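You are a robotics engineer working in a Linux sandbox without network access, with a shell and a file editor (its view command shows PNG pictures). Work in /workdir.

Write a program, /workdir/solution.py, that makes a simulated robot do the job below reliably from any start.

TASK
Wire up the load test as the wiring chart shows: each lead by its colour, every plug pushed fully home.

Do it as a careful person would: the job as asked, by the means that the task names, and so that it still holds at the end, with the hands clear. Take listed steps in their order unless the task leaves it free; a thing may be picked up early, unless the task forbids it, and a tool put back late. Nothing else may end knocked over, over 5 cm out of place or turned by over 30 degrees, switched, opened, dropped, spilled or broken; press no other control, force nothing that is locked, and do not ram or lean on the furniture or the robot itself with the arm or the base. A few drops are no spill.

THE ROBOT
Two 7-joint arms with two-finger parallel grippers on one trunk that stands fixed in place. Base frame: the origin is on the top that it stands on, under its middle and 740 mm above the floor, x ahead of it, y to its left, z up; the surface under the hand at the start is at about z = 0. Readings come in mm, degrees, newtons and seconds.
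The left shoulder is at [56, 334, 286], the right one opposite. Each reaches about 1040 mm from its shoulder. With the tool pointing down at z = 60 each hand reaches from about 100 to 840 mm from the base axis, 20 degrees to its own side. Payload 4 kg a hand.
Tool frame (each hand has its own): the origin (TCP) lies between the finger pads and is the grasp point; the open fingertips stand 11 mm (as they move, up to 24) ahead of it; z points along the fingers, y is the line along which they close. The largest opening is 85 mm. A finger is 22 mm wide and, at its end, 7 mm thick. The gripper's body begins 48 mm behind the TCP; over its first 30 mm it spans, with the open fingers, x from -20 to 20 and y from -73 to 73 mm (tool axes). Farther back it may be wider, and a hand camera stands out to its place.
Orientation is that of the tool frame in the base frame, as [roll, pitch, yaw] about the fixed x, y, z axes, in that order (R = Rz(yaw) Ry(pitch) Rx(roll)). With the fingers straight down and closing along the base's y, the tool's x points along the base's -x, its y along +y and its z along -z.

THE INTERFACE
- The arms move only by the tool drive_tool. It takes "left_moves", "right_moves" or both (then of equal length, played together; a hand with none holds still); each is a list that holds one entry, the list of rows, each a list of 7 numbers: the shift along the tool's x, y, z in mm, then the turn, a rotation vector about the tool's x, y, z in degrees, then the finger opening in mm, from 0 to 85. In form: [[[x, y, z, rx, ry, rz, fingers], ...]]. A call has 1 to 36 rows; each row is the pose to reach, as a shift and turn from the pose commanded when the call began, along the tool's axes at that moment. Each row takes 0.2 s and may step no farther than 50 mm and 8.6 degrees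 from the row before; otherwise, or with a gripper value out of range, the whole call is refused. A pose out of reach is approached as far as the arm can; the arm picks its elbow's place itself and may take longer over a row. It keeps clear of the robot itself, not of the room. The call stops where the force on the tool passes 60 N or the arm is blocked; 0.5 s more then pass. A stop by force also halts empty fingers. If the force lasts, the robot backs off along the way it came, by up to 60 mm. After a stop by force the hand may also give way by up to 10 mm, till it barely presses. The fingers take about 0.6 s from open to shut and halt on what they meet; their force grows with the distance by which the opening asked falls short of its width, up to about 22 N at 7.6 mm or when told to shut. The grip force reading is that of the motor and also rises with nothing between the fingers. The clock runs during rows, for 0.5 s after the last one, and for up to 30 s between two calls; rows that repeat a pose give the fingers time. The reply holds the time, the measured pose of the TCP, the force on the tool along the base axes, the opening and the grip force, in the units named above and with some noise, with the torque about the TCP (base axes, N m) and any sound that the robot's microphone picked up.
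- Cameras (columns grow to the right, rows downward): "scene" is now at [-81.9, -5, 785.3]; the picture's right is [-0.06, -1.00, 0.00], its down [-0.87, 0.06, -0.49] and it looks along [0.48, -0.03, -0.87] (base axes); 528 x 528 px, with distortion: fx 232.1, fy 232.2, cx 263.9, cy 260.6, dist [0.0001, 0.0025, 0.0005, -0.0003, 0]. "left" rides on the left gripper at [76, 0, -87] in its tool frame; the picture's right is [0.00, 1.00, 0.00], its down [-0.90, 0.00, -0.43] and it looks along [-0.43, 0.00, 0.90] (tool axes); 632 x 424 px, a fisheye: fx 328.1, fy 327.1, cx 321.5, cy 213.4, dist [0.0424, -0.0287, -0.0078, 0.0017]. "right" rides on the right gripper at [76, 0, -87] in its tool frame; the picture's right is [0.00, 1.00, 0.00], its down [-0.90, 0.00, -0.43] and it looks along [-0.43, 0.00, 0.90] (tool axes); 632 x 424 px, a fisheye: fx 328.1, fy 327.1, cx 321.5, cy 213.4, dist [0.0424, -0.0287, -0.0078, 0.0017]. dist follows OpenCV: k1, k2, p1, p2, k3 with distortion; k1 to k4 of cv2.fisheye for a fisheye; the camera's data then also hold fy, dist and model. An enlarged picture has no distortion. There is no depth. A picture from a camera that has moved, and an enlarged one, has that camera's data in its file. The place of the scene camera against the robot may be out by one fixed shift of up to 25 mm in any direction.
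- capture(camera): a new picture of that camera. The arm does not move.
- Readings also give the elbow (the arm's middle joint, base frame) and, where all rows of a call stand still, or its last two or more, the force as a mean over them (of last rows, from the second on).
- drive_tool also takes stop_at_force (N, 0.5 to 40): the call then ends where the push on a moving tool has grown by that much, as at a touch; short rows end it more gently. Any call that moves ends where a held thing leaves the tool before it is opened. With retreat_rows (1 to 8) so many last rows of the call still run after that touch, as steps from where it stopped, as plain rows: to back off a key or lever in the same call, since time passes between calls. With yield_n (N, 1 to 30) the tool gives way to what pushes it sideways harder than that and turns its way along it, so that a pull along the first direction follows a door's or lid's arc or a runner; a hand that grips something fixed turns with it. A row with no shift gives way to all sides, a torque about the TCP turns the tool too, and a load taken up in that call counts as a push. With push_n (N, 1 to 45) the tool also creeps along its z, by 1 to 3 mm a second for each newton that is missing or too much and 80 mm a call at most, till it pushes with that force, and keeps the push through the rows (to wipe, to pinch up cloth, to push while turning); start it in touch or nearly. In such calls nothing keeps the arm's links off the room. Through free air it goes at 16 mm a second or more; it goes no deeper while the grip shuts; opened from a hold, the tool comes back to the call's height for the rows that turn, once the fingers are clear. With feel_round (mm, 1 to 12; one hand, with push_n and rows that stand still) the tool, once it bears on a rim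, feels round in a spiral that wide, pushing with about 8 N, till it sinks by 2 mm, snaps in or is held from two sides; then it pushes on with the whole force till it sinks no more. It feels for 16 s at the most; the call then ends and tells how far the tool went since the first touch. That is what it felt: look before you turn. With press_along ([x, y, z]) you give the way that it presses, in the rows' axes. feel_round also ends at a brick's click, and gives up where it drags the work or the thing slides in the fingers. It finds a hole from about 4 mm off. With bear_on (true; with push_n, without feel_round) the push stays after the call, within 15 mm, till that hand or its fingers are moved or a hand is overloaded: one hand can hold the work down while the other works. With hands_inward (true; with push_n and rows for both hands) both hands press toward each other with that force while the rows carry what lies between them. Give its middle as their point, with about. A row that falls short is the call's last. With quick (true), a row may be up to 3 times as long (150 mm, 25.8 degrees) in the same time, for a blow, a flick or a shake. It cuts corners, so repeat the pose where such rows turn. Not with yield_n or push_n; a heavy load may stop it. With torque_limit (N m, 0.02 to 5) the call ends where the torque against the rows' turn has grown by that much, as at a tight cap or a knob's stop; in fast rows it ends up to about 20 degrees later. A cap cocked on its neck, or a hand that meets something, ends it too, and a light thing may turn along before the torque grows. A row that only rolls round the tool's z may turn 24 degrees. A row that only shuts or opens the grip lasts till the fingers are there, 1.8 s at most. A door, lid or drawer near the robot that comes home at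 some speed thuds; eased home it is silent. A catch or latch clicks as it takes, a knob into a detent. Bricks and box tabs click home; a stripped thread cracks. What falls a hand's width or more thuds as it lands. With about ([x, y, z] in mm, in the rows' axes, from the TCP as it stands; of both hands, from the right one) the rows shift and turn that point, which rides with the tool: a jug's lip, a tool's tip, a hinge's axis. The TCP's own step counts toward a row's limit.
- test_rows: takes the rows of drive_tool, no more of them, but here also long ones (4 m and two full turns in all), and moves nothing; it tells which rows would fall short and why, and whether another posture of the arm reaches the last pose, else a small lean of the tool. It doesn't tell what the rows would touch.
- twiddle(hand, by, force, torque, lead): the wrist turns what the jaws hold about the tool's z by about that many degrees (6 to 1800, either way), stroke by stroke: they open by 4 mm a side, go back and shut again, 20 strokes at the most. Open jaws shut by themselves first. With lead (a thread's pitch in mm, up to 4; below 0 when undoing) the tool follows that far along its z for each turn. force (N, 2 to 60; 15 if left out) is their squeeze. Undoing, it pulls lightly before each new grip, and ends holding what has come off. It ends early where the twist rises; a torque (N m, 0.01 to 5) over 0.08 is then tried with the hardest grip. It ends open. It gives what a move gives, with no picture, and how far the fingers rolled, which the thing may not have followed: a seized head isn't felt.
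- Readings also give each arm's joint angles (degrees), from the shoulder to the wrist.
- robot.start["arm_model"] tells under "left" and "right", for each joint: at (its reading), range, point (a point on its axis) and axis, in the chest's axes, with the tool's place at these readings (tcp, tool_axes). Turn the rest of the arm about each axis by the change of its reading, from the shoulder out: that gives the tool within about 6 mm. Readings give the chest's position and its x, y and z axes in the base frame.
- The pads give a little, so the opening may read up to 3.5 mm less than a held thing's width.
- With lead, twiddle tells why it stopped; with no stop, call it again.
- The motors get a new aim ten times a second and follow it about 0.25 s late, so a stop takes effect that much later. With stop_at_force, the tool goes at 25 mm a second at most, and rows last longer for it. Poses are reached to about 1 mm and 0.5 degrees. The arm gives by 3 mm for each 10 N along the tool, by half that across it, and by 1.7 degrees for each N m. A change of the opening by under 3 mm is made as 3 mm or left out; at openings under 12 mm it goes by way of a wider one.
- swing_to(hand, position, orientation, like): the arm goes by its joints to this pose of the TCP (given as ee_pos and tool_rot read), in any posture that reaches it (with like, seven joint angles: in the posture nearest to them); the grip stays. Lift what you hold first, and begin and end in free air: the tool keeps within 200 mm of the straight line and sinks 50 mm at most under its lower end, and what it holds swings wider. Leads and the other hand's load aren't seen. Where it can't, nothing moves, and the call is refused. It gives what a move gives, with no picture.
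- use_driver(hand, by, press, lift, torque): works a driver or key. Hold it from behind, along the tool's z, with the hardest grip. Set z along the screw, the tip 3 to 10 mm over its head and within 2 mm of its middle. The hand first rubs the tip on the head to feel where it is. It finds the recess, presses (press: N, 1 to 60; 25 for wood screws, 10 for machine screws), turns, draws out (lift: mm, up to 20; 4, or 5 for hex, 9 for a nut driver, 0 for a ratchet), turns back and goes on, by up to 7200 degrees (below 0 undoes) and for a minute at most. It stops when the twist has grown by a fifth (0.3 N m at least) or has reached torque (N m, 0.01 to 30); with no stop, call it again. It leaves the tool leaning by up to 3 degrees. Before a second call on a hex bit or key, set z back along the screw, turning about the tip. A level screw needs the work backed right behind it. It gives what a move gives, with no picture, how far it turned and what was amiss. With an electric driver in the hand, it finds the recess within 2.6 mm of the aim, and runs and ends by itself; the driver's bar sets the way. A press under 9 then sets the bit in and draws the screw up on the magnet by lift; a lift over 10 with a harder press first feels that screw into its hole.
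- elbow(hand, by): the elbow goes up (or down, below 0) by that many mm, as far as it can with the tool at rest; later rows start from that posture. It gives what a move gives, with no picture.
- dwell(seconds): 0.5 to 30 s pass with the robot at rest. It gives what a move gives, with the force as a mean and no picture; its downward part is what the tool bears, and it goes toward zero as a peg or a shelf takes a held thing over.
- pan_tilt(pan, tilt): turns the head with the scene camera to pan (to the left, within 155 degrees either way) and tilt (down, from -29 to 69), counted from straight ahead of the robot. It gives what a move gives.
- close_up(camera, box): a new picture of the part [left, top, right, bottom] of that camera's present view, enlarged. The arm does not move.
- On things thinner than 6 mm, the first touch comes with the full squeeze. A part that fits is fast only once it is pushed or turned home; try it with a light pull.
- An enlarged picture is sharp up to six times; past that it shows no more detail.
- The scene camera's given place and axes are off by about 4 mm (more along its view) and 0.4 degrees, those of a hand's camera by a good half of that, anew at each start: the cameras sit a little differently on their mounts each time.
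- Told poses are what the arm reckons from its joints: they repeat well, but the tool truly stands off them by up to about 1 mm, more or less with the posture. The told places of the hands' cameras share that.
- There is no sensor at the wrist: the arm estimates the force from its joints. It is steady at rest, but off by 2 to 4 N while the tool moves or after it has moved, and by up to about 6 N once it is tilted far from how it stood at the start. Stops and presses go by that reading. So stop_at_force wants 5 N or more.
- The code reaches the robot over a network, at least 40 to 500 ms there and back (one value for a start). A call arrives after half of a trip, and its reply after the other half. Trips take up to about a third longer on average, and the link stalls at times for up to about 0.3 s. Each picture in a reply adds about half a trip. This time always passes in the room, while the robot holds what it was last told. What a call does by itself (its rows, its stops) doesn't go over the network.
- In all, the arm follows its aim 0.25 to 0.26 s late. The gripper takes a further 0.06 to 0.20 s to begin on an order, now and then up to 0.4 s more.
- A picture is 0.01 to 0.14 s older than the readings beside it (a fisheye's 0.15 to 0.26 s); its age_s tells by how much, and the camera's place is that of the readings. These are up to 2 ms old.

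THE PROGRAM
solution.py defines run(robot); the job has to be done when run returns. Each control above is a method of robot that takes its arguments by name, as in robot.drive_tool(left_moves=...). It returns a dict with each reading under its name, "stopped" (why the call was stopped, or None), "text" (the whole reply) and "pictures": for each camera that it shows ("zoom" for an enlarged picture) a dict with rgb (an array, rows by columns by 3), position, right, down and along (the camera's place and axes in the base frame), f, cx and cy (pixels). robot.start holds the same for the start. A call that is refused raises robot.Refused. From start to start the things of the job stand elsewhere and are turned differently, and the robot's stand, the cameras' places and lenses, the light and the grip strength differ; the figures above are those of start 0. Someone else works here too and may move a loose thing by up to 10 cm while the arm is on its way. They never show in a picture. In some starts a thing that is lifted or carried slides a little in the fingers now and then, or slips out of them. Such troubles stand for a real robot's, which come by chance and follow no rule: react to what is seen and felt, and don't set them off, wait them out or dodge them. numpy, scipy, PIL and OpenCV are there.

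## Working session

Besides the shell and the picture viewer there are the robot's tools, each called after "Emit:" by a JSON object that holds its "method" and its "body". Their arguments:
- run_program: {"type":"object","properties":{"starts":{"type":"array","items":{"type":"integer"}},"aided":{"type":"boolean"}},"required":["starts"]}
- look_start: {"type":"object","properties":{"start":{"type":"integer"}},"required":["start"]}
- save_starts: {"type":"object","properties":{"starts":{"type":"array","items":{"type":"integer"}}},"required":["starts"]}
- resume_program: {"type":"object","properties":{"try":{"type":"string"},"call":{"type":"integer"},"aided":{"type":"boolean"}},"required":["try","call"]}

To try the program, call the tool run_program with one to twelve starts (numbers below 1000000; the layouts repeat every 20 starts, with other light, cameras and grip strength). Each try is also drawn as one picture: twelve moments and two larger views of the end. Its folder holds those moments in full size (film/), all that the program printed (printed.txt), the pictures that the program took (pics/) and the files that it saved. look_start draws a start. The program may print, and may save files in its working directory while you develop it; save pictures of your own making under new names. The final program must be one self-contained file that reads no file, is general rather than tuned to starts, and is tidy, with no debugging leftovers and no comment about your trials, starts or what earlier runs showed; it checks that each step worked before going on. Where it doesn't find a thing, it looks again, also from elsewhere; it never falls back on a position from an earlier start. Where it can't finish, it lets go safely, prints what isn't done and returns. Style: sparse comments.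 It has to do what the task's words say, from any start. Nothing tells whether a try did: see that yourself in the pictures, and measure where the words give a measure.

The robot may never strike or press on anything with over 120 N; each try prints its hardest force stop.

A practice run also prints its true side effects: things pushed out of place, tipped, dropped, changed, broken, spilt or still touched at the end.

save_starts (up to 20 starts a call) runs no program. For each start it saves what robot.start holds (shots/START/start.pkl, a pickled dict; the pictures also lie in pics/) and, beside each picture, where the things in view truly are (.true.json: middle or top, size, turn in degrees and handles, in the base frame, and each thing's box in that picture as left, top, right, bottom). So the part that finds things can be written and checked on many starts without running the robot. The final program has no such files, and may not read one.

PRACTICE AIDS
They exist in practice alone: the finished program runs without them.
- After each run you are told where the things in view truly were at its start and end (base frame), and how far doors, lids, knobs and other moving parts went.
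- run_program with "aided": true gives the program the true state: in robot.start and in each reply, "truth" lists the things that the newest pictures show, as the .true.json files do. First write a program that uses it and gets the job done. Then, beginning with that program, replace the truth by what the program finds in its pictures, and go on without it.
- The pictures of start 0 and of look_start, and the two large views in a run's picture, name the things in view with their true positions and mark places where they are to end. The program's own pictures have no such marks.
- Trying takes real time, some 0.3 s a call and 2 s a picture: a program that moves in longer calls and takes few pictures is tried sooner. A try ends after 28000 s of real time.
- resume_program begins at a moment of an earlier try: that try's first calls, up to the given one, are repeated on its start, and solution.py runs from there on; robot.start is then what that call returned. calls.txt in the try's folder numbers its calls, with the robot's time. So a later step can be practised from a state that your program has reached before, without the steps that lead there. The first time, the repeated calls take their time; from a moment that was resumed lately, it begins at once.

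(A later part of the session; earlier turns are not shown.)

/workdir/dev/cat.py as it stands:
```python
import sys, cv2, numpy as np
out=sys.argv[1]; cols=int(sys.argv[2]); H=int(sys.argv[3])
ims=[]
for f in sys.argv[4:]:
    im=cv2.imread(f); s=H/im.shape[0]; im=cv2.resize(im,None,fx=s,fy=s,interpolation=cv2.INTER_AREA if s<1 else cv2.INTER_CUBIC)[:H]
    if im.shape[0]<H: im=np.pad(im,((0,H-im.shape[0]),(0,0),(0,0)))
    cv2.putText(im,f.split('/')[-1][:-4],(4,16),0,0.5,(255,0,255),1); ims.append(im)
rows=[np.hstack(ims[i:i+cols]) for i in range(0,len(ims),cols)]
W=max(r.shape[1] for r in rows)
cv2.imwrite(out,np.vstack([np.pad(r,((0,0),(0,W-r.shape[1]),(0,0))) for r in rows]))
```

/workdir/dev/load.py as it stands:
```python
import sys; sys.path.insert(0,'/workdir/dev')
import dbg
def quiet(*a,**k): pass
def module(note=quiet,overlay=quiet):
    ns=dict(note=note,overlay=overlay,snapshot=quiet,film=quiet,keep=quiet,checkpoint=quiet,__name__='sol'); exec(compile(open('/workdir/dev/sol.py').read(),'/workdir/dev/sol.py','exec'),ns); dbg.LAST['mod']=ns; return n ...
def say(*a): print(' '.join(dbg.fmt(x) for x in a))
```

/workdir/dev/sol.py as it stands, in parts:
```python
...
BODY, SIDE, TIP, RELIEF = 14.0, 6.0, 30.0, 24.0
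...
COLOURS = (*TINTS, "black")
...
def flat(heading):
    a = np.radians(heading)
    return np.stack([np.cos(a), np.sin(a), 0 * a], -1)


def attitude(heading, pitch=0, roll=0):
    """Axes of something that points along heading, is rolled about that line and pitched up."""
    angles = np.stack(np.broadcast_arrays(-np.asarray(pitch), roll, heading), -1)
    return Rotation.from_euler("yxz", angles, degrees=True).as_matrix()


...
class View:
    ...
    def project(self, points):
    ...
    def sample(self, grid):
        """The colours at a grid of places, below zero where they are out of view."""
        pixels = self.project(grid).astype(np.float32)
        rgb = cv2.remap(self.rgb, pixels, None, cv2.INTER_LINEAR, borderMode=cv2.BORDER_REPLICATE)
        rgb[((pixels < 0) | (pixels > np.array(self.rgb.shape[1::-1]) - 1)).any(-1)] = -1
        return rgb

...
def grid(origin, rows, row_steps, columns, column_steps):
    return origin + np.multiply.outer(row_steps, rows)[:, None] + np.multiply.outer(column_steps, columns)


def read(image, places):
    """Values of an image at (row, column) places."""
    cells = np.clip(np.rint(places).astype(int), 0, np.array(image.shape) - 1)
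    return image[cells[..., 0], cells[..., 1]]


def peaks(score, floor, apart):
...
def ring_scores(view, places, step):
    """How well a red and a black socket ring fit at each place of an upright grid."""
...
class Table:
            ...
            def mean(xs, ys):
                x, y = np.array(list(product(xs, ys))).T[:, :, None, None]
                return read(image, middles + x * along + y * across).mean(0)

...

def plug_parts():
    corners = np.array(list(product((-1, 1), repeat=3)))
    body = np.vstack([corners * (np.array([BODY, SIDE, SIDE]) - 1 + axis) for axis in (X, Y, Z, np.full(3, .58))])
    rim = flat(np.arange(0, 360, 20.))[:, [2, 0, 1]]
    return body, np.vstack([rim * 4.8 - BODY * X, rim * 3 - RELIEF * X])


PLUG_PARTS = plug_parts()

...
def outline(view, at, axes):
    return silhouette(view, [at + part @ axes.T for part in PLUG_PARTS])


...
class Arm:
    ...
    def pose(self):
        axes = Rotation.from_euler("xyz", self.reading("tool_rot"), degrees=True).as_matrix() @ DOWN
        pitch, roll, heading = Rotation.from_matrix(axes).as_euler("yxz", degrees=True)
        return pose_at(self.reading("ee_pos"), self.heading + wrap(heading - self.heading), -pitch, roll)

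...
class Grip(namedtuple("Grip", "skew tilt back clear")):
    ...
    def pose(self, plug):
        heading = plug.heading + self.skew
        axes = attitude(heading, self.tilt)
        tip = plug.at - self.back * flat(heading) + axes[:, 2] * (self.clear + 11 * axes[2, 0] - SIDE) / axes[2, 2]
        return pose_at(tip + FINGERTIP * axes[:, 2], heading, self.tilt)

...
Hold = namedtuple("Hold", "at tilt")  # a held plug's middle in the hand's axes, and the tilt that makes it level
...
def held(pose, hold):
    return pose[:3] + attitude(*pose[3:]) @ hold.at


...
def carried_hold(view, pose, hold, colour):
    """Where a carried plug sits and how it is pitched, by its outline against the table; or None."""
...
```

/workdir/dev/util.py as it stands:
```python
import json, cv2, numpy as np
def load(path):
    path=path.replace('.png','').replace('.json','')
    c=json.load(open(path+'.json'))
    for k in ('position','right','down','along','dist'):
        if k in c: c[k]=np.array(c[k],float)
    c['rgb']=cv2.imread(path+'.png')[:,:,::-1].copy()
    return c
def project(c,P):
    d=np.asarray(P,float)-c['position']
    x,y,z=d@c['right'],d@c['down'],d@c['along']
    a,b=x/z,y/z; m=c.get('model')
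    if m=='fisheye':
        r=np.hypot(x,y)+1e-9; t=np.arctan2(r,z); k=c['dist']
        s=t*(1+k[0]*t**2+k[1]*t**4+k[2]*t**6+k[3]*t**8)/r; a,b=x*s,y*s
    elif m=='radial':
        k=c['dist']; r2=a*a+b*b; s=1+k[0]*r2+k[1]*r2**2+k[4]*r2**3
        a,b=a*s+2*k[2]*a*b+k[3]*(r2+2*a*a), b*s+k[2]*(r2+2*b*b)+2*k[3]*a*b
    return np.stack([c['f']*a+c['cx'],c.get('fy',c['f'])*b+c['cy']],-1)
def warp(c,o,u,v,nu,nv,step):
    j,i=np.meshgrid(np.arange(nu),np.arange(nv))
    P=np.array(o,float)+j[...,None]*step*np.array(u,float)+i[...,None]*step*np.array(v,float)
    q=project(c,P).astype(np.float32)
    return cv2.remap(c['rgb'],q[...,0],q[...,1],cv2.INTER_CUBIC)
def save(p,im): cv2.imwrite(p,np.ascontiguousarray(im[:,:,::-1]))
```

```bash
cd /workdir; awk '$1>=258 && $1<=276' runs/017_start93/moves.txt | cut -c1-260; awk '$1>=258 && $1<=276' runs/017_start93/log.txt | cut -c1-200; echo; awk '$1>=368 && $1<=382' runs/017_start93/moves.txt | cut -c1-260;  awk '$1>=357 && $1<=382' runs/017_start93/log.txt | cut -c1-200
```

```text
258 652 drive r [296.4 -2.8 52.3] F[-0.20 -1.0 0.50] g12.0 q[ 35  38 -30 115  42  34  83] el[ 274 -184  618]  
260 654 drive r [302.4 -3.2 57.4] F[-1.1 -0.20 -1.5] g12.0 q[ 53  34 -15 121  55  29  63] el[ 203 -144  634]  
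262 655 drive r [317.9 -2.6 56.9] F[-1.3 0.20 -0.60] g12.0 q[ 45  35 -19 118  50  30  73] el[ 233 -159  630]  
263 656 drive r [320.4 -3.6 55.6] F[-0.10 -0.30 -0.50] g12.0 q[ 45  35 -19 118  50  30  73] el[ 234 -159  628]  
264 659 drive r [337.0 -3.7 54.9] F[2.1 1.4 -3.3] g12.0 q[ 42  36 -20 116  49  31  77] el[ 246 -165  625] {'stop_at_force': 11} ["stopped in row 12 (right hand): the force on the tool changed by as much as was asked; the commanded pose now lies on the row's li
265 662 drive r [339.8 -3.1 55.4] F[-1.4 0.20 0.40] g12.0 q[ 41  36 -21 115  48  32  79] el[ 252 -168  624] {'stop_at_force': 24} ["stopped in row 12 (right hand): the force on the tool changed by as much as was asked; the commanded pose now lies on the row's 
266 665 drive r [341.1 -3.1 55.4] F[0.50 0.70 -2.5] g12.0 q[ 41  37 -22 115  48  32  79] el[ 252 -170  623] {'stop_at_force': 32} ["stopped in row 12 (right hand): the force on the tool changed by as much as was asked; the commanded pose now lies on the row's 
267 668 drive r [342.0 -3.2 55.8] F[0.50 0.80 -0.10] g12.0 q[ 40  37 -22 115  48  32  80] el[ 257 -172  621] {'stop_at_force': 40} ["stopped in row 14 (right hand): the force on the tool changed by as much as was asked; the commanded pose now lies on the row's
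268 670 drive r [319.4 -3.8 56.0] F[8.3 -0.20 -0.90] g12.0 q[ 43  36 -21 117  49  31  76] el[ 241 -163  627]  
269 672 drive r [292.2 -2.4 53.5] F[0.40 -0.20 -0.70] g12.0 q[ 36  37 -29 116  41  34  84] el[ 268 -182  620]  
271 674 drive r [301.7 -2.8 57.4] F[0.00 0.90 -0.50] g12.0 q[ 54  34 -13 121  53  28  65] el[ 200 -141  635]  
273 677 drive r [238.6 -2.9 50.1] F[-0.50 1.2 -1.1] g12.0 q[ 61  33 -15 125  52  28  58] el[ 175 -130  637]  
274 678 drive r [239.7 -2.2 29.2] F[-0.90 -0.20 0.50] g12.0 q[ 63  36 -11 125  57  24  53] el[ 175 -108  625] {'stop_at_force': 8} 
275 680 drive r [239.7 -2.2 29.2] F[-1.0 -0.20 0.20] g24.0 q[ 63  36 -11 125  57  24  53] el[ 175 -108  625]  
276 682 drive r [227.2 -2.4 199.7] F[-0.50 -0.20 -1.0] g24.0 q[ 48  15 -31 114  28  52  83] el[ 138 -252  692]  
259 hold [0.41 -0.50 2.6] 0.84
259    err [-0.95 0.18 0.56] pitch 8 4
261 ring 6 [0.00 -0.25 0.00] 1.1
264 pushed 11 False 7.8
265 pushed 24 False 5.2
266 pushed 32 False 4.0
267 pushed 40 False 3.2
270 hold [0.21 0.02 0.71] 0.83
270    err [-1.1 -0.41 0.67] pitch 10 5
272 ring 6 [0.00 -0.75 -12.8] 0.31
274 FAILED

368 887 drive l [300.3 1.2 58.1] F[0.60 1.9 -1.1] g12.0 q[ 66  33   1 121  39  24  75] el[158 121 637]  
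370 888 drive l [318.6 2.8 59.6] F[0.00 0.00 0.00] g12.0 q[ 41  35 -17 113  25  32  99] el[246 170 628]  
371 890 drive l [321.1 2.8 59.5] F[-0.70 0.20 -0.60] g12.0 q[ 41  35 -17 112  25  33  99] el[246 170 628]  
372 892 drive l [333.5 3.7 59.1] F[0.80 1.8 -0.20] g12.0 q[ 39  36 -17 111  25  33 101] el[255 174 625] {'stop_at_force': 11} ["stopped in row 12 (left hand): the force on the tool changed by as much as was asked; the commanded pose now lies on the row's line,
373 895 drive l [337.5 4.1 58.7] F[0.00 1.6 0.70] g12.0 q[ 38  37 -18 110  25  34 101] el[260 177 622] {'stop_at_force': 24} ["stopped in row 11 (left hand): the force on the tool changed by as much as was asked; the commanded pose now lies on the row's line, 
374 898 drive l [337.9 4.9 58.8] F[-1.4 1.5 1.1] g12.0 q[ 37  37 -19 109  25  36 103] el[266 179 620] {'stop_at_force': 32} ["stopped in row 11 (left hand): the force on the tool changed by as much as was asked; the commanded pose now lies on the row's line, a
375 902 drive l [338.5 4.8 59.9] F[-2.6 1.0 1.4] g12.0 q[ 35  38 -22 107  24  38 106] el[277 183 615] {'stop_at_force': 40} ["stopped in row 14 (left hand): the force on the tool changed by as much as was asked; the commanded pose now lies on the row's line, a
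376 904 drive l [317.7 3.8 60.0] F[1.2 0.50 1.2] g12.0 q[ 37  37 -22 110  24  37 103] el[266 180 620]  
377 905 drive l [293.8 0.80 54.9] F[0.80 1.1 -0.90] g12.0 q[ 45  35 -17 116  28  30  93] el[233 162 630]  
379 908 drive l [242.6 0.90 49.1] F[0.70 1.9 0.60] g12.0 q[ 52  34 -16 120  29  28  85] el[208 147 635]  
380 909 drive l [243.3 0.50 31.3] F[-0.70 0.30 0.80] g12.0 q[ 53  36 -14 120  30  25  83] el[211 132 624] {'stop_at_force': 8} 
381 911 drive l [243.3 0.50 31.3] F[-0.80 0.40 0.70] g24.0 q[ 53  36 -14 120  30  25  83] el[212 132 625]  
382 913 drive l [239.5 0.30 199.7] F[1.0 1.1 0.20] g24.0 q[ 43  17 -27 109  15  54  99] el[154 249 688]  
357 unit supply 0.99 -1.0 (16 2)
357 unit board 0.99 0.00 (1 0)
357 unit ammeter 0.98 3.0 (-1 10)
357 unit load 0.99 -1.0 (20 0)
357 plugs ((yel [251.0 3.0] 0.00 0.97))
357 steps ((connect -8.0) (connect -8.0))
357 PLAN left (yellow [251.0 3.0 6.0] 0.00 0.97) (0 11 2.5 0.50) 6 0 None slide 0 0.00
360 closely [0.30 -0.02 0.00] 2.7 1.0
360    err [2.3 1.1 -3.0] pitch 0 5
363 gripped [0.62 -0.48 0.24 0.01 -0.10 -0.20] 12.0
364 lying 2.2 0.00 1.0
364    err [4.6 0.64 -2.0] pitch 0 6
367 hold [-0.42 -1.0 -6.6] 1.0
367    err [3.0 0.73 -2.7] pitch 1 0
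369 ring 6 [-0.03 0.50 1.2] 1.1
372 pushed 11 False 12.1
373 pushed 24 False 8.3
374 pushed 32 False 8.2
375 pushed 40 False 8.4
378 hold [0.07 -0.62 -2.6] 0.95
378    err [3.2 0.08 -2.6] pitch 3 3
380 FAILED
```

```bash
cd /workdir; grep -h "swing refused" runs/017*/log.txt | cut -c1-330; grep -h -B1 "swing refused" runs/017_start95/log.txt | cut -c1-200; awk '$1>=26 && $1<=34' runs/017_start94/moves.txt | cut -c1-300
```

```text
037 swing refused it found no way there; nothing moved
049 swing refused it found no way there; nothing moved
061 swing refused it found no way there; nothing moved
233 swing refused it found no way there; nothing moved
242 swing refused it found no way there; nothing moved
232 PLAN right (red [166.8 191.8 6.0] -18.0 0.96) (0 11 2.5 0.50) 0 10 [185.9 58.1 0.00] slide 0 0.33
233 swing refused it found no way there; nothing moved
--
241 PLAN right (red [166.8 191.8 6.0] -18.0 0.96) (0 11 2.5 0.50) 0 10 [185.9 58.1 0.00] slide 0 2.8
242 swing refused it found no way there; nothing moved
027 61 swing r [346.5 28.4 189.5] F[0.30 -0.80 1.8] g29.5 q[ 60  22 -12 111  48  46  74] el[ 144 -193  674]  
028 62 drive r [347.8 27.6 84.9] F[-3.6 -0.70 2.1] g7.2 q[ 66  34  -4 117  64  34  53] el[ 162 -112  630]  ['stops so far: 1, the hardest at 60 N', 'stopped in row 5 (right hand): the force on the tool passed its limit at 60 N (the readings are from after the stop); the commanded pose is now the mea
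029 64 drive r [347.8 27.6 84.8] F[-2.3 -1.0 1.1] g24.1 q[ 66  34  -4 117  64  34  53] el[ 162 -112  630]  ['stops so far: 1, the hardest at 60 N']
030 66 drive r [322.9 27.5 199.8] F[-2.0 -0.90 1.0] g24.1 q[ 62  21 -14 112  47  50  72] el[ 134 -200  679]  ['stops so far: 1, the hardest at 60 N']
031 70 swing r [419.6 -395.1 492.3] F[-1.0 -0.50 0.60] g24.1 q[ 16 -12  11  90  17  75 149] el[ -25 -360  697]  ['stops so far: 1, the hardest at 60 N']
```

```bash
cd /workdir; cat > dev/t12.py <<'E'
import glob,re,pickle,numpy as np,sys
rows=[]
for run in sorted(glob.glob(sys.argv[1])):
    L=open(run+'/log.txt').read().split('\n')
    cks=sorted(int(f[-7:-4]) for f in glob.glob(run+'/c[0-9][0-9][0-9].pkl'))
    cur=None
    for l in L:
        m=re.match(r'(\d+) (\S+) ?(.*)',l)
        if not m: 
            m=re.match(r'(\d+) +(err) (.*)',l)
            if not m: continue
        n,k,r=int(m[1]),m[2],m[3]
        nums=[float(x) for x in re.findall(r'-?\d+\.?\d*',r)]
        if k=='PLAN':
            mm=re.match(r'(\w)\w+ \((\w{3})\w* \[(\S+) (\S+) \S+ (\S+) \S+ \(([^)]*)\) (\d) (\S+) (\S)',r)
            nx=[c for c in cks if c>n]
            if not nx: cur=None; continue
            S=pickle.load(open(run+'/c%03d.pkl'%nx[0],'rb'))['D']['sockets']; s=int(mm[7])
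            a=S[s&~1]-S[s|1]
            cur=dict(run=run[-2:],n=n,arm=mm[1],s=s,roll=float(mm[8]),face=-np.degrees(np.arctan2(a[0],a[1])),p=[],grip=mm[6]); rows.append(cur); last=None
        elif cur is None: continue
        elif k=='hold' and not cur['p']: cur['hold']=nums; last='hold'
        elif k=='err' and last=='hold' and not cur['p']: cur['err']=nums; last=None
        elif k=='ring' and not cur['p']: cur['ring']=nums[1:]
        elif k=='pushed': cur['p'].append((nums[0],'True' in r,nums[1]))
rows=[r for r in rows if r['p'] and not (r['run']=='84' and r['s'] in(6,7))]
for r in sorted(rows,key=lambda r:-len(r['p'])*100-r['p'][0][2])[:int(sys.argv[2])]:
    print(r['run'],r['n'],r['arm'],r['s'],'roll%3.0f face%5.1f'%(r['roll'],r['face']),'err',r.get('err'),'ring',r['ring'][1:3],' '.join('%d%s%.0f'%(a,'+' if b else ':',c) for a,b,c in r['p']))
n=np.array([len(r['p']) for r in rows]); f=np.array([abs(r['face']) for r in rows]); t=np.array([r['p'][0][2] for r in rows])
print(len(rows),np.bincount(n)); print('face',np.corrcoef(f,t)[0,1],np.percentile(f,[50,90,100]))
for s in range(10): print(s,[ (len(r['p'])) for r in rows if r['s']==s], '%.1f'%np.mean([r['p'][0][2] for r in rows if r['s']==s]), set((r['arm'],r['roll']) for r in rows if r['s']==s))
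E
python dev/t12.py 'runs/017*' 30
```

```text
93 142 r 1 roll  0 face -0.1 err [-0.38, -0.36, 0.36, 8.0, 6.0] ring [-0.25, -1.0] 11:16 24:6 32:6 40:6 11:10 24:6 32+-0
83 209 l 4 roll  0 face  0.3 err [1.0, 0.36, -0.47, 21.0, 18.0] ring [0.25, -0.25] 11:7 24:6 32:6 40:5 11:6 24+0
93 357 l 6 roll  0 face  3.0 err [3.0, 0.73, -2.7, 1.0, 0.0] ring [0.5, 1.2] 11:12 24:8 32:8 40:8
95 250 r 0 roll 10 face -0.3 err [3.0, 0.89, -1.5, 20.0, 20.0] ring [0.5, -0.5] 11:11 24:7 32:7 40+-3
93 314 r 6 roll  0 face -0.0 err [-0.67, 0.34, 0.75, 7.0, 3.0] ring [0.5, -0.5] 11:11 24:6 32:5 40:3
93 72 r 2 roll  0 face -0.0 err [-0.55, -0.46, 0.4, 11.0, 7.0] ring [0.75, -0.75] 11:9 24:6 32:2 40+-1
83 244 r 6 roll  0 face -0.0 err [-0.23, -0.72, -0.68, 9.0, 6.0] ring [0.5, -0.5] 11:8 24:6 32:2 40+1
93 247 r 6 roll  0 face -0.0 err [-0.95, 0.18, 0.56, 8.0, 4.0] ring [-0.25, 0.0] 11:8 24:5 32:4 40:3
82 266 r 8 roll-20 face  0.3 err [0.19, 0.49, 0.36, 6.0, 2.0] ring [-1.0, 1.0] 11:7 24:5 32:4 40+-3
84 49 l 9 roll  0 face -0.0 err [3.5, 0.04, -4.0, 1.0, 1.0] ring [0.75, -0.5] 11:4 24:4 32:4 40:3
84 387 r 2 roll  0 face  0.3 err [4.1, 0.12, -3.1, 3.0, 5.0] ring [0.0, 1.2] 11:4 24:2 32:2 40:1
84 491 r 3 roll  0 face  0.3 err [2.4, 0.23, -1.5, 9.0, 10.0] ring [0.75, 1.5] 11:2 24:1 32:1 40+-4
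85 216 l 7 roll  0 face -0.0 err [4.4, -0.31, -4.9, 1.0, 3.0] ring [-0.75, 0.5] 11:11 24:2 32+-7
93 48 r 0 roll 10 face -0.1 err [-1.2, 0.32, -0.5, 9.0, 4.0] ring [0.25, -0.25] 11:11 24:7 32+1
85 337 r 1 roll  0 face -0.7 err [0.09, -0.54, -0.53, 8.0, 6.0] ring [2.0, -1.2] 11:10 24:8 32+3
89 83 r 0 roll  0 face -0.3 err [-0.53, 0.16, 0.72, 9.0, 6.0] ring [-0.25, -0.25] 11:10 24:6 32+1
94 204 r 1 roll  0 face  0.7 err [-0.4, 0.45, 0.66, 21.0, 19.0] ring [3.7, -0.5] 11:10 24:8 32+2
94 228 r 3 roll  0 face  0.3 err [-0.85, 0.97, 0.6, 8.0, 6.0] ring [4.2, -0.75] 11:9 24:5 32+3
92 210 r 0 roll  0 face -0.0 err [-0.9, -0.91, -0.17, 14.0, 12.0] ring [-1.8, -0.75] 11:9 24:2 32+-0
82 207 r 4 roll  0 face -0.0 err [-0.43, -0.02, 1.1, 14.0, 10.0] ring [1.2, 0.25] 11:8 24:6 32+-0
83 186 l 7 roll  0 face -0.0 err [0.33, -0.23, -0.44, 9.0, 6.0] ring [1.5, -0.25] 11:7 24:2 32+-0
91 210 r 3 roll  0 face -0.0 err [-0.16, -0.16, -0.71, 10.0, 6.0] ring [0.5, -0.25] 11:6 24:4 32+-0
95 26 r 8 roll-20 face -0.3 err [0.51, -0.13, -0.19, 8.0, 5.0] ring [0.75, 0.25] 11:6 24:4 32+-1
82 231 r 6 roll  0 face -0.0 err [-0.54, 0.0, 0.49, 9.0, 7.0] ring [-0.25, 0.5] 11:5 24:2 32+-2
90 165 l 7 roll  0 face -0.2 err [3.8, -0.3, -4.7, 2.0, 1.0] ring [1.5, -0.25] 11:2 24:2 32+-2
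92 95 r 3 roll  0 face -0.3 err [2.8, -0.0, -3.2, 4.0, 5.0] ring [-1.7, 0.0] 11:1 24:1 32+-4
93 96 r 5 roll  0 face -0.0 err [-1.1, -0.1, 0.88, 11.0, 6.0] ring [1.8, -0.75] 11:13 24+1
92 236 r 2 roll  0 face -0.3 err [2.4, -0.92, -3.5, 1.0, 1.0] ring [-1.2, -1.2] 11:13 24+-3
91 37 l 5 roll  0 face -0.0 err [0.59, 0.41, -0.24, 5.0, 2.0] ring [-0.25, 0.25] 11:13 24+-2
92 187 l 7 roll  0 face -0.3 err [3.6, 0.78, -4.1, 1.0, 3.0] ring [1.7, 0.25] 11:13 24+-5
123 [ 0  0 97 14 10  0  1  1]
face 0.041874981552298324 [0.23565188 0.42704799 3.        ]
0 [2, 2, 2, 2, 3, 2, 2, 3, 3, 2, 4, 2] 6.5 {('r', 10.0), ('r', 0.0)}
1 [2, 2, 2, 3, 2, 2, 2, 2, 7, 3, 2, 2] 6.9 {('r', 0.0)}
2 [2, 2, 4, 2, 2, 2, 2, 2, 2, 4, 2, 2, 2] 5.1 {('r', 0.0)}
3 [2, 2, 4, 2, 2, 2, 3, 3, 2, 3, 2, 2] 5.0 {('r', 0.0)}
4 [3, 6, 2, 2, 2, 2, 2, 2, 2, 2, 2, 2] 5.2 {('l', 0.0), ('l', 10.0), ('r', 0.0)}
5 [2, 2, 2, 2, 2, 2, 2, 2, 2, 2, 2, 2] 5.9 {('l', 0.0), ('r', 0.0)}
6 [3, 4, 2, 2, 2, 2, 2, 4, 4, 4, 2, 2, 2, 2] 6.5 {('l', 0.0), ('r', 0.0), ('r', -10.0)}
7 [2, 3, 3, 2, 3, 2, 2, 2, 2, 2, 2] 5.7 {('l', 0.0), ('r', 0.0)}
8 [4, 2, 2, 2, 2, 2, 2, 2, 2, 2, 3, 2] 5.3 {('l', 0.0), ('l', -10.0), ('r', -20.0)}
9 [2, 2, 4, 2, 2, 2, 2, 2, 2, 2, 2, 2, 2] 3.9 {('r', -28.0), ('l', 0.0), ('l', -10.0), ('l', -20.0)}
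```

```bash
cd /workdir; cat >> dev/t12.py <<'E'
R=[r for r in rows if 'err' in r]
d=np.array([r['err'][3]-r['err'][4] for r in R]); n=np.array([len(r['p']) for r in R]); t=np.array([r['p'][0][2] for r in R])
E_=np.array([r['err'][:3] for r in R])
for k in sorted(set(d)): m=d==k; print('dpitch',k,m.sum(),'n %.1f t %.1f'%(n[m].mean(),t[m].mean()),'err',E_[m].mean(0).round(1))
for run in sorted(set(r['run'] for r in R)):
    m=np.array([r['run']==run for r in R]); print(run,'d %.1f n %.1f t %.1f'%(d[m].mean(),n[m].mean(),t[m].mean()),np.median(E_[m],0).round(1))
E
python dev/t12.py 'runs/017*' 0 | tail -24; python - <<'E'
import pickle,glob
k=pickle.load(open('/workdir/runs/017_start93/k259.pkl','rb'))
for t in k['truth']:
    if 'yellow' in t['name'] or 'ammeter' in t['name']: print(t)
E
```

```text
6 [3, 4, 2, 2, 2, 2, 2, 4, 4, 4, 2, 2, 2, 2] 6.5 {('r', 0.0), ('r', -10.0), ('l', 0.0)}
7 [2, 3, 3, 2, 3, 2, 2, 2, 2, 2, 2] 5.7 {('r', 0.0), ('l', 0.0)}
8 [4, 2, 2, 2, 2, 2, 2, 2, 2, 2, 3, 2] 5.3 {('l', 0.0), ('r', -20.0), ('l', -10.0)}
9 [2, 2, 4, 2, 2, 2, 2, 2, 2, 2, 2, 2, 2] 3.9 {('r', -28.0), ('l', 0.0), ('l', -10.0), ('l', -20.0)}
dpitch -2.0 3 n 3.0 t 9.4 err [ 4.   0.2 -4. ]
dpitch -1.0 2 n 3.5 t 1.6 err [ 2.6  0.1 -2.4]
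dpitch 0.0 11 n 2.4 t 4.8 err [ 2.4 -0.2 -2.1]
dpitch 1.0 26 n 2.1 t 4.5 err [ 1.5 -0.1 -1.2]
dpitch 2.0 40 n 2.2 t 5.4 err [ 0.6 -0.1 -0.4]
dpitch 3.0 31 n 2.3 t 6.0 err [ 0.3 -0.  -0.3]
dpitch 4.0 8 n 3.2 t 7.5 err [-0.1  0.   0.3]
dpitch 5.0 2 n 2.5 t 12.1 err [-1.2  0.1  0.2]
82 d 2.8 n 2.4 t 5.1 [0.4 0.1 0.4]
83 d 2.0 n 2.7 t 6.1 [ 0.8 -0.3 -0.5]
84 d 0.6 n 2.6 t 3.7 [ 2.   0.2 -0.6]
85 d 1.2 n 2.2 t 5.9 [ 0.9 -0.4 -0.8]
89 d 1.7 n 2.1 t 3.9 [ 0.9 -0.1 -0.4]
90 d 1.8 n 2.1 t 3.8 [ 0.9  0.1 -0.5]
91 d 2.9 n 2.1 t 5.3 [ 0.6 -0.1 -1.2]
92 d 1.2 n 2.2 t 6.4 [ 0.3  0.1 -0.9]
93 d 2.9 n 3.1 t 9.2 [-0.4  0.1  0.3]
94 d 1.3 n 2.2 t 6.1 [ 0.9 -0.4 -0.6]
95 d 1.6 n 2.3 t 5.5 [ 1.2  0.  -0.8]
96 d 2.4 n 2.0 t 5.1 [ 0.3 -0.1 -0.2]
{'name': 'yellow test lead', 'centre': [143.0, 10.0, 7.0], 'corners': [[75.0, 14.0, 2.0], [149.0, -41.0, 2.0], [281.0, -3.0, 32.0], [137.0, 122.0, 6.0]], 'top_z': 32.0}
{'name': 'yellow plug', 'centre': [154.0, 140.0, 6.0], 'size': [12.0, 12.0, 54.0], 'yaw': 85.0, 'tilt': 90, 'foot_top_z': [0.0, 12.0]}
{'name': 'yellow plug', 'centre': [306.0, -3.0, 30.0], 'size': [12.0, 12.0, 54.0], 'yaw': 0.0, 'tilt': 86, 'foot_top_z': [22.0, 38.0]}
{'name': 'bench ammeter', 'centre': [423.0, -27.0, 50.0], 'size': [130.0, 110.0, 100.0], 'yaw': -90.0, 'tilt': 0, 'foot_top_z': [0.0, 100.0]}
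```

```bash
cd /workdir; cat > dev/t13.py <<'E'
import sys; sys.path.insert(0,'/workdir/dev')
from load import *
import pickle,numpy as np,cv2
ns=module(); globals().update({k:v for k,v in ns.items() if k[0]!='_'})
ims=[]
for f in sys.argv[1:]:
    k=pickle.load(open('runs/017_start%s/k%s.pkl'%tuple(f.split(':')),'rb'))
    v=View(k['picture']); v.position=k['position']; h=Hold(*k['hold']); pose=k['pose']
    s=carried_hold(v,pose,h,k['colour'])
    t=min((t for t in k['truth'] if 'plug' in t['name']),key=lambda t:np.linalg.norm(t['centre']-held(pose,h)))
    ax=attitude(*pose[3:])@attitude(0,-s.tilt)
    im=np.uint8(v.rgb).copy()
    axt=attitude(pose[3],-(90-t['tilt']),pose[5])
    for at,a,c in((held(pose,s),ax,(255,0,255)),(np.array(t['centre'])-3*axt[:,0],axt,(0,255,255))):
        m=outline(v,at,a); cs,_=cv2.findContours(m,cv2.RETR_EXTERNAL,cv2.CHAIN_APPROX_NONE); cv2.drawContours(im,cs,-1,c,1)
        cv2.circle(im,tuple(int(x) for x in v.project(at+30*a[:,0])),2,c,-1)
    ims.append(im); print(f,h,s,t['tilt'],im.shape)
cv2.imwrite('dev/v.png',np.hstack(ims)[:,:,::-1])
E
python dev/t13.py 93:259 84:059
```

```text
93:259 Hold(at=array([  3.49120007,   0.        , -21.14070705]), tilt=np.float64(10.900016203998357)) Hold(at=array([  3.80344788,   0.        , -21.71066673]), tilt=np.float64(13.490116961755563)) 86 (632, 632, 3)
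84:059 Hold(at=array([  6.41209684,   0.        , -22.65739588]), tilt=np.float64(11.100065945977697)) Hold(at=array([  5.6516856 ,   0.        , -23.34674272]), tilt=np.float64(4.122414338926402)) 89 (632, 632, 3)
```

View /workdir/dev/v.png

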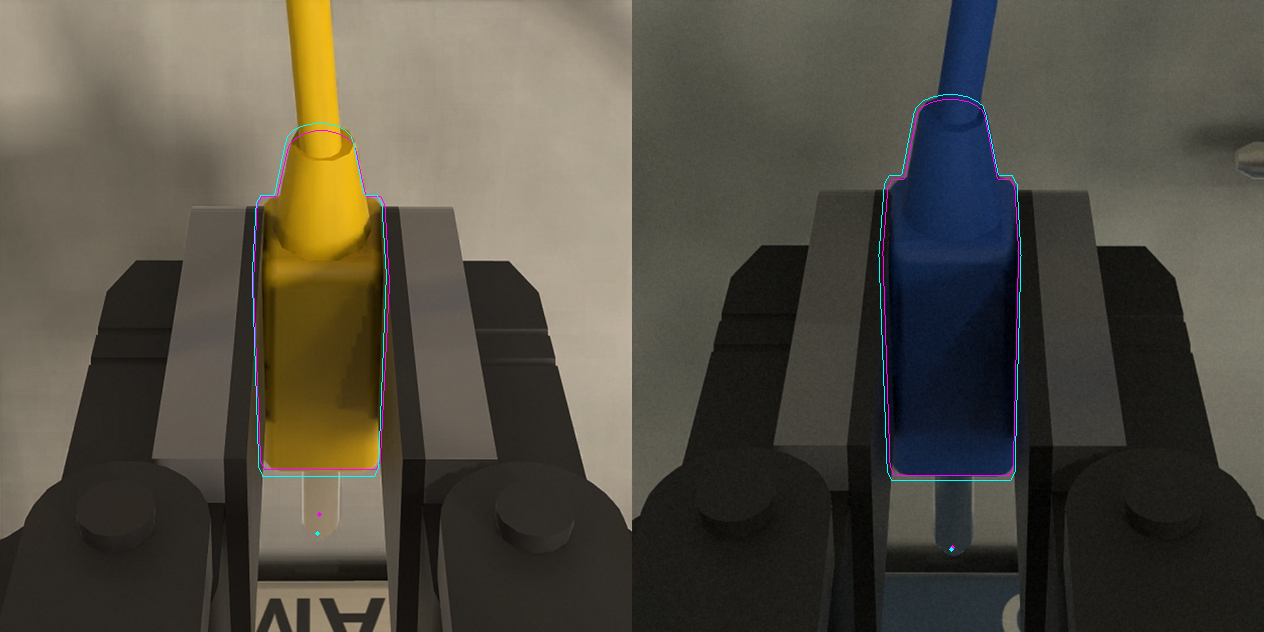

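```bash
cd /workdir; cat > dev/t14.py <<'E'
import sys; sys.path.insert(0,'/workdir/dev')
from load import *
import pickle,glob,numpy as np,cv2
ns=module(); globals().update({k:v for k,v in ns.items() if k[0]!='_'})
K=[]
for f in sorted(glob.glob('runs/017*/k*.pkl')):
    k=pickle.load(open(f,'rb'))
    if not k['lying'] and not('start84' in f and int(f[-7:-4])>250): K.append(k)
K=K[::2]
def parts(relief,r2):
    b,_=ns['plug_parts'](); rim = flat(np.arange(0, 360, 20.))[:, [2, 0, 1]]
    return b, np.vstack([rim * 4.8 - BODY * X, rim * r2 - relief * X])
for relief,r2 in eval(sys.argv[1]):
    ns['PLUG_PARTS']=parts(relief,r2); R=[]
    for k in K:
        v=View(k['picture']); v.position=k['position']; h=Hold(*k['hold']); pose=k['pose']
        s=carried_hold(v,pose,h,k['colour'])
        if s is None: continue
        t=min((t for t in k['truth'] if 'plug' in t['name']),key=lambda t:np.linalg.norm(t['centre']-held(pose,h)))
        ax=attitude(*pose[3:])@attitude(0,-s.tilt); axt=attitude(pose[3],-(90-t['tilt']),pose[5])
        tip=(held(pose,s)+30*ax[:,0]-(t['centre']+27*axt[:,0]))@axt
        R.append([s.tilt-pose[4]-(90-t['tilt']),tip[0],tip[2],COLOURS.index(k['colour'])])
    R=np.array(R); print(relief,r2,len(R),'pitch',np.percentile(R[:,0],[5,25,50,75,95]).round(1),'tipz',np.percentile(R[:,2],[5,25,50,75,95]).round(1),'by colour',[np.median(R[R[:,3]==c,0]).round(1) for c in range(5)])
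E
time python dev/t14.py "[(24,3),(23.5,3),(23,3)]"
```

```text
24 3 65 pitch [-1.5  1.4  2.1  2.9  4.2] tipz [-2.8 -1.8 -1.5 -0.9 -0.6] by colour [np.float64(1.6), np.float64(2.7), np.float64(2.3), np.float64(1.8), np.float64(1.9)]
23.5 3 65 pitch [-1.7  0.6  1.6  2.4  3.5] tipz [-2.7 -1.5 -1.2 -0.7 -0.3] by colour [np.float64(1.7), np.float64(2.1), np.float64(1.0), np.float64(1.3), np.float64(1.1)]
23 3 65 pitch [-2.6  0.   1.   1.8  3.1] tipz [-2.5 -1.3 -1.  -0.6  0.1] by colour [np.float64(0.9), np.float64(1.4), np.float64(0.8), np.float64(0.9), np.float64(0.5)]
real	2m17.040s
user	2m9.246s
sys	0m5.970s
```

```bash
cd /workdir; awk '$1>=232 && $1<=240' runs/017_start95/moves.txt | cut -c1-420; echo; awk '$1>=22 && $1<=50' runs/017_start89/moves.txt | cut -c1-380;  awk '$1>=22 && $1<=50' runs/017_start89/log.txt | cut -c1-200
```

```text
234 578 swing r [299.9 65.7 329.9] F[0.70 0.00 0.70] g24.4 q[ 57  20 -13  78  15  81  90] el[ 144 -210  680]  
235 581 drive r [148.2 199.2 190.3] F[0.80 0.90 0.70] g24.4 q[ 78  39 -14  74  20  71  64] el[118 -73 614]  
236 581 drive r [148.5 199.0 190.8] F[0.70 1.0 0.60] g24.4 q[ 78  38 -14  74  20  71  64] el[118 -73 614]  ['right hand out of reach, approached as far as the arm can: row 1 (row 1: the arm would meet the other arm; short by 32.0 mm and 0.0 degrees)']
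237 582 drive r [148.5 199.0 190.8] F[0.70 1.0 0.60] g24.4 q[ 78  38 -14  74  20  71  64] el[118 -73 614]  
238 588 swing r [420.3 -395.3 492.1] F[-0.90 2.0 1.5] g24.4 q[ 14 -12  10  90  16  75 150] el[ -26 -357  697]  

027 44 swing l [267.5 112.9 230.5] F[0.90 0.40 0.20] g30.0 q[-20  11 -83 121  25  55 102] el[131 367 699]  
029 49 swing l [420.6 395.3 491.7] F[0.00 -0.70 1.9] g30.0 q[ 14 -12  10  90  16  75 150] el[-26 358 697]  
030 57 swing r [261.8 -144.8 229.6] F[1.1 -1.2 -0.50] g30.0 q[ -81    3 -130  125   13   51  123] el[  47 -351  706]  
032 64 swing r [420.4 -394.9 491.6] F[-0.60 1.4 -1.6] g30.0 q[-151   12 -155   90   20   75  150] el[ -26 -357  697]  
038 74 swing l [300.1 -95.7 330.2] F[0.20 -0.50 0.70] g30.0 q[ 58  11 -21 100  38  55  78] el[106 265 699]  
039 76 drive l [230.6 -286.8 209.3] F[-0.40 1.1 0.30] g30.0 q[ 77  41 -19  76  51  60  59] el[123  62 604]  
040 77 drive l [230.9 -286.6 209.6] F[0.00 1.5 1.1] g0.0 q[ 77  41 -19  76  50  60  60] el[126  62 603]  
041 78 drive l [232.3 -286.6 207.3] F[-0.20 1.3 1.6] g0.0 q[ 77  41 -19  76  50  59  60] el[127  62 603]  ['left hand out of reach, approached as far as the arm can: row 1 (row 1: the arm would meet the other arm; short by 17.0 mm and 0.0 degrees)']
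042 84 drive l [306.2 -286.7 207.5] F[-0.40 0.00 0.90] g0.0 q[ 69  42 -19  75  50  56  67] el[162  68 599] {'stop_at_force': 40} 
043 85 drive l [285.7 -286.7 233.5] F[0.90 -0.90 0.90] g0.0 q[ 71  40 -20  73  49  60  68] el[152  75 608]  
044 87 drive l [285.8 -286.6 232.0] F[1.0 -0.70 1.0] g24.0 q[ 71  40 -20  73  49  60  67] el[151  75 607]  
045 92 swing l [419.3 394.9 492.0] F[1.3 -0.50 0.60] g24.0 q[ 15 -13  11  91  17  75 150] el[-28 361 695]  
050 98 swing l [300.0 -95.6 329.4] F[1.3 0.90 0.60] g24.0 q[ 58  11 -21 100  38  55  77] el[106 264 699]  
022 pairs [[292.7 -275.6 295.2 -324.5]]
026 pairs [[312.6 261.8 312.6 212.6] [312.6 124.6 312.9 81.5] [312.9 20.1 313.1 -22.5] [292.5 -275.4 295.2 -324.2] [313.4 -108.4 313.4 -157.2]]
032 sockets [12.4 3.2 -13.7] 5 [318.6 260.0 318.3 211.8 318.1 125.4 317.8 83.4 317.5 23.4 317.2 -18.7 318.1 -103.4 318.1 -151.3 297.5 -267.2 299.7 -314.9]
036 SEAT load [297.5 299.7] 2.6
037 swing refused it found no way there; nothing moved
048 SEAT load [297.5 299.7] 2.6
049 swing refused it found no way there; nothing moved
```

```bash
cd /workdir; head -8 runs/017_start89/log.txt | cut -c1-200; ls runs/017_start89/pics | grep png | head -16; P=runs/017_start89/pics; python dev/cat.py dev/v.png 4 420 $(ls $P/*zoom.png | head -12)
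```

```text
004 lens left [-1.0 1.5 -0.37] [0.00 -0.00 0.05]
009 lens right [-10.1 -1.0 18.6] [nan nan nan]
011 lens right [0.00 3.6 4.3] [0.00 -0.00 -0.21]
018 pairs [[313.5 20.1 313.5 -23.0] [292.6 -275.7 295.2 -324.0] [313.5 -108.7 313.5 -157.5]]
022 pairs [[292.7 -275.6 295.2 -324.5]]
026 pairs [[312.6 261.8 312.6 212.6] [312.6 124.6 312.9 81.5] [312.9 20.1 313.1 -22.5] [292.5 -275.4 295.2 -324.2] [313.4 -108.4 313.4 -157.2]]
032 sockets [12.4 3.2 -13.7] 5 [318.6 260.0 318.3 211.8 318.1 125.4 317.8 83.4 317.5 23.4 317.2 -18.7 318.1 -103.4 318.1 -151.3 297.5 -267.2 299.7 -314.9]
036 SEAT load [297.5 299.7] 2.6
000_left.png
000_right.png
000_scene.png
005_zoom.png
011_zoom.png
014_zoom.png
017_scene.png
021_zoom.png
022_zoom.png
024_scene.png
025_zoom.png
026_zoom.png
028_scene.png
029_zoom.png
030_zoom.png
033_zoom.png
```

View /workdir/dev/v.png

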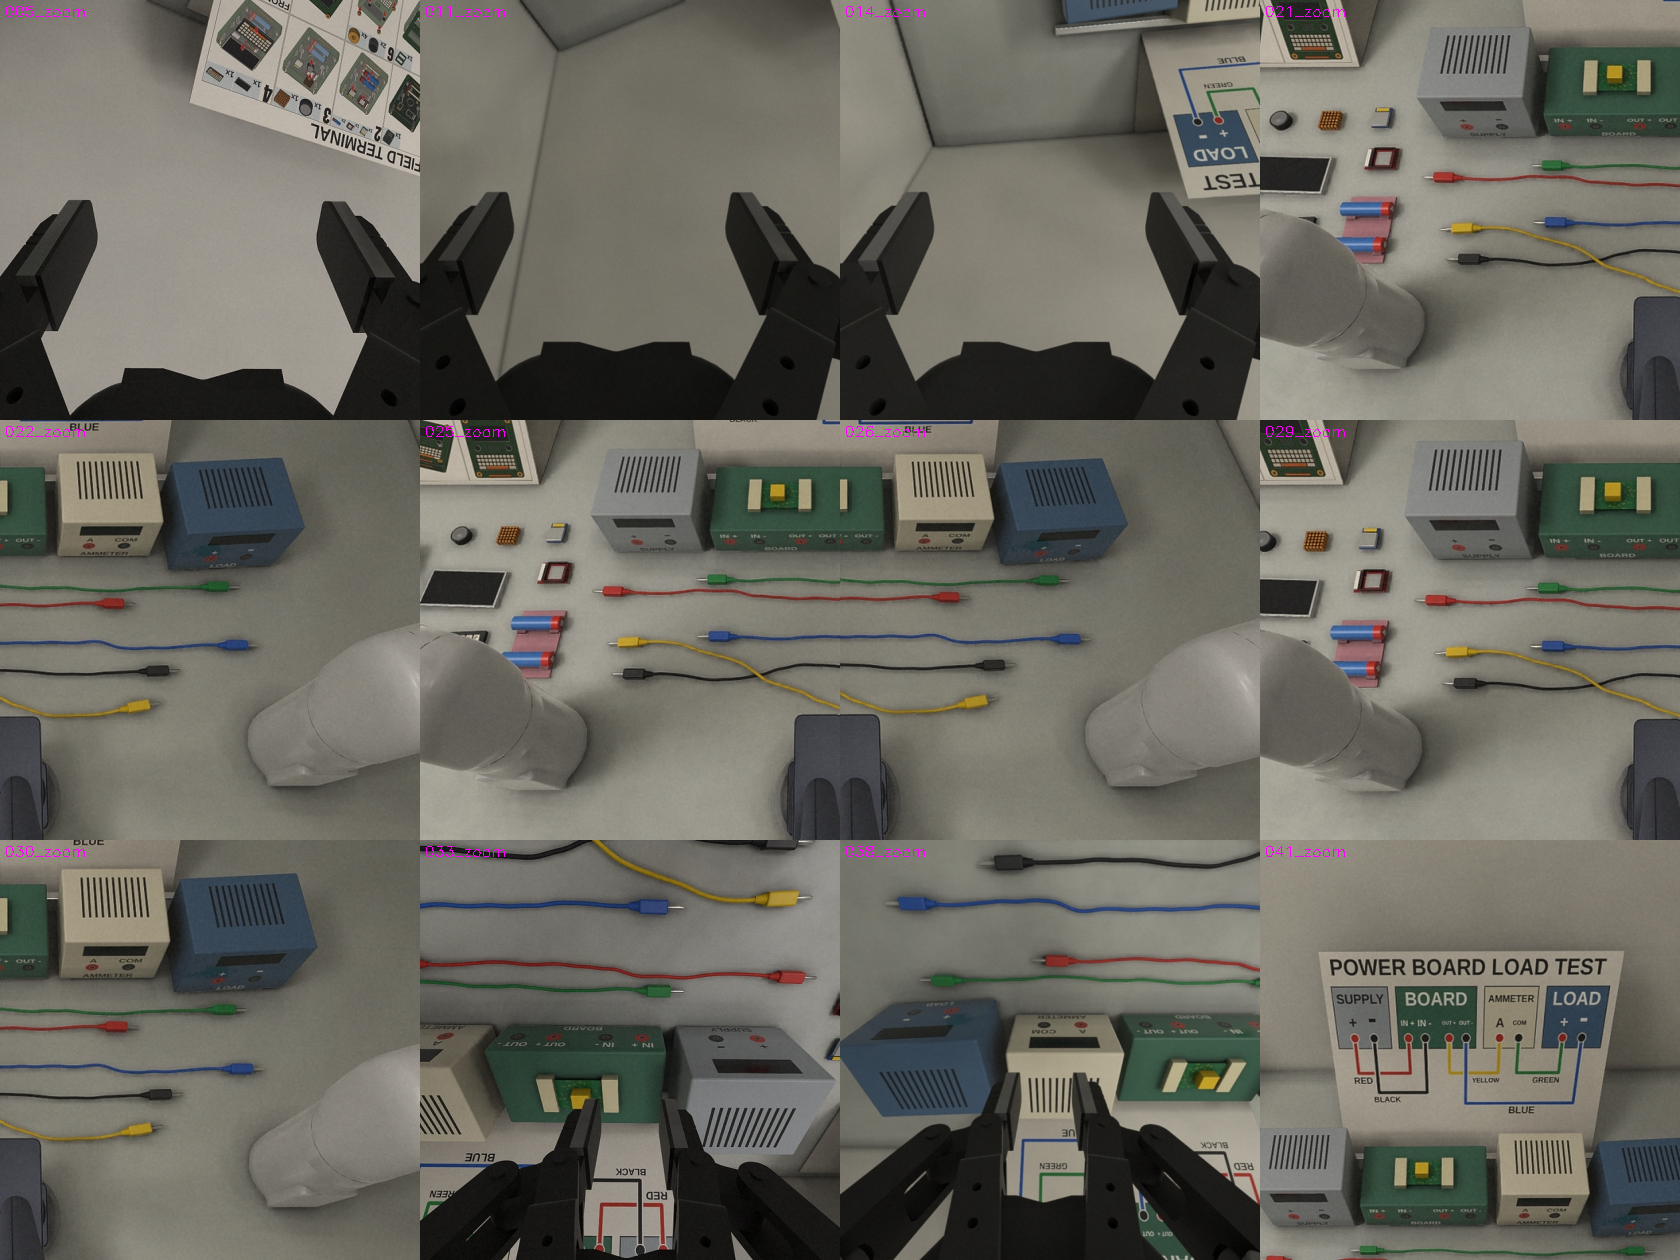

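```bash
cd /workdir; grep -c " pairs " runs/01[57]*/log.txt | tr '\n' ' ' | sed 's/runs.//g;s/.log.txt//g'; cat > dev/t15.py <<'E'
import sys; sys.path.insert(0,'/workdir/dev')
from load import *
import util,glob,numpy as np,cv2
ns=module(); globals().update({k:v for k,v in ns.items() if k[0]!='_'})
out=[]
for f in sys.argv[1:]:
    v=View(util.load('runs/017_start%s/pics/%s_zoom'%tuple(f.split(':'))))
    face=340; step=.5; foot=face*X+36*Z; span=np.arange(-600,600,step); span=span[v.sample(grid(foot,Z,[0],Y,span))[0,:,0]>=0]
    places=grid(foot,Z,np.arange(-50,50,step),Y,span); red,black=ring_scores(v,places,step)
    print(f,v.rgb.shape,round(v.picture['f']),[(int(places[r,c,1]),int(places[r,c,2]),round(float(red[r,c]),2),round(float(black[max(r-10,0):r+11,max(c-112,0):max(c-70,1)].max()),2)) for r,c in peaks(red,.15,20)])
    out.append(np.uint8(np.clip(v.sample(places),0,255))[::-1,::-1])
W=max(o.shape[1] for o in out)
cv2.imwrite('dev/v.png',np.vstack([np.pad(o,((0,0),(0,W-o.shape[1]),(0,0))) for o in out])[:,:,::-1])
E
python dev/t15.py 89:021 89:022 89:025 89:029 84:018 84:019
```

```text
015_start60:1 015_start61:1 015_start62:1 015_start66:1 015_start67:1 015_start68:1 017_start82:1 017_start83:1 017_start84:1 017_start85:1 017_start89:3 017_start90:1 017_start91:1 017_start92:1 017_start93:1 017_start94:1 017_start95:1 017_start96:1 89:021 (528, 528, 3) 764 [(21, -14, 0.37, 0.33), (132, -14, 0.31, 0.29), (279, -14, 0.21, 0.33), (455, 22, 0.15, 0.08)]
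89:022 (528, 528, 3) 763 [(-116, -14, 0.38, 0.66)]
89:025 (528, 528, 3) 719 [(455, 22, 0.18, 0.09)]
89:029 (528, 528, 3) 791 [(133, -14, 0.4, 0.33), (21, -13, 0.4, 0.33), (279, -14, 0.39, 0.48), (456, 22, 0.2, 0.1)]
84:018 (528, 528, 3) 767 [(418, 15, 0.24, 0.01), (394, 56, 0.23, 0.01), (412, 54, 0.23, 0.01), (431, 23, 0.21, 0.13), (432, 40, 0.18, 0.25), (447, 6, 0.17, 0.19)]
84:019 (528, 528, 3) 761 [(-104, 66, 0.17, 0.01)]
```

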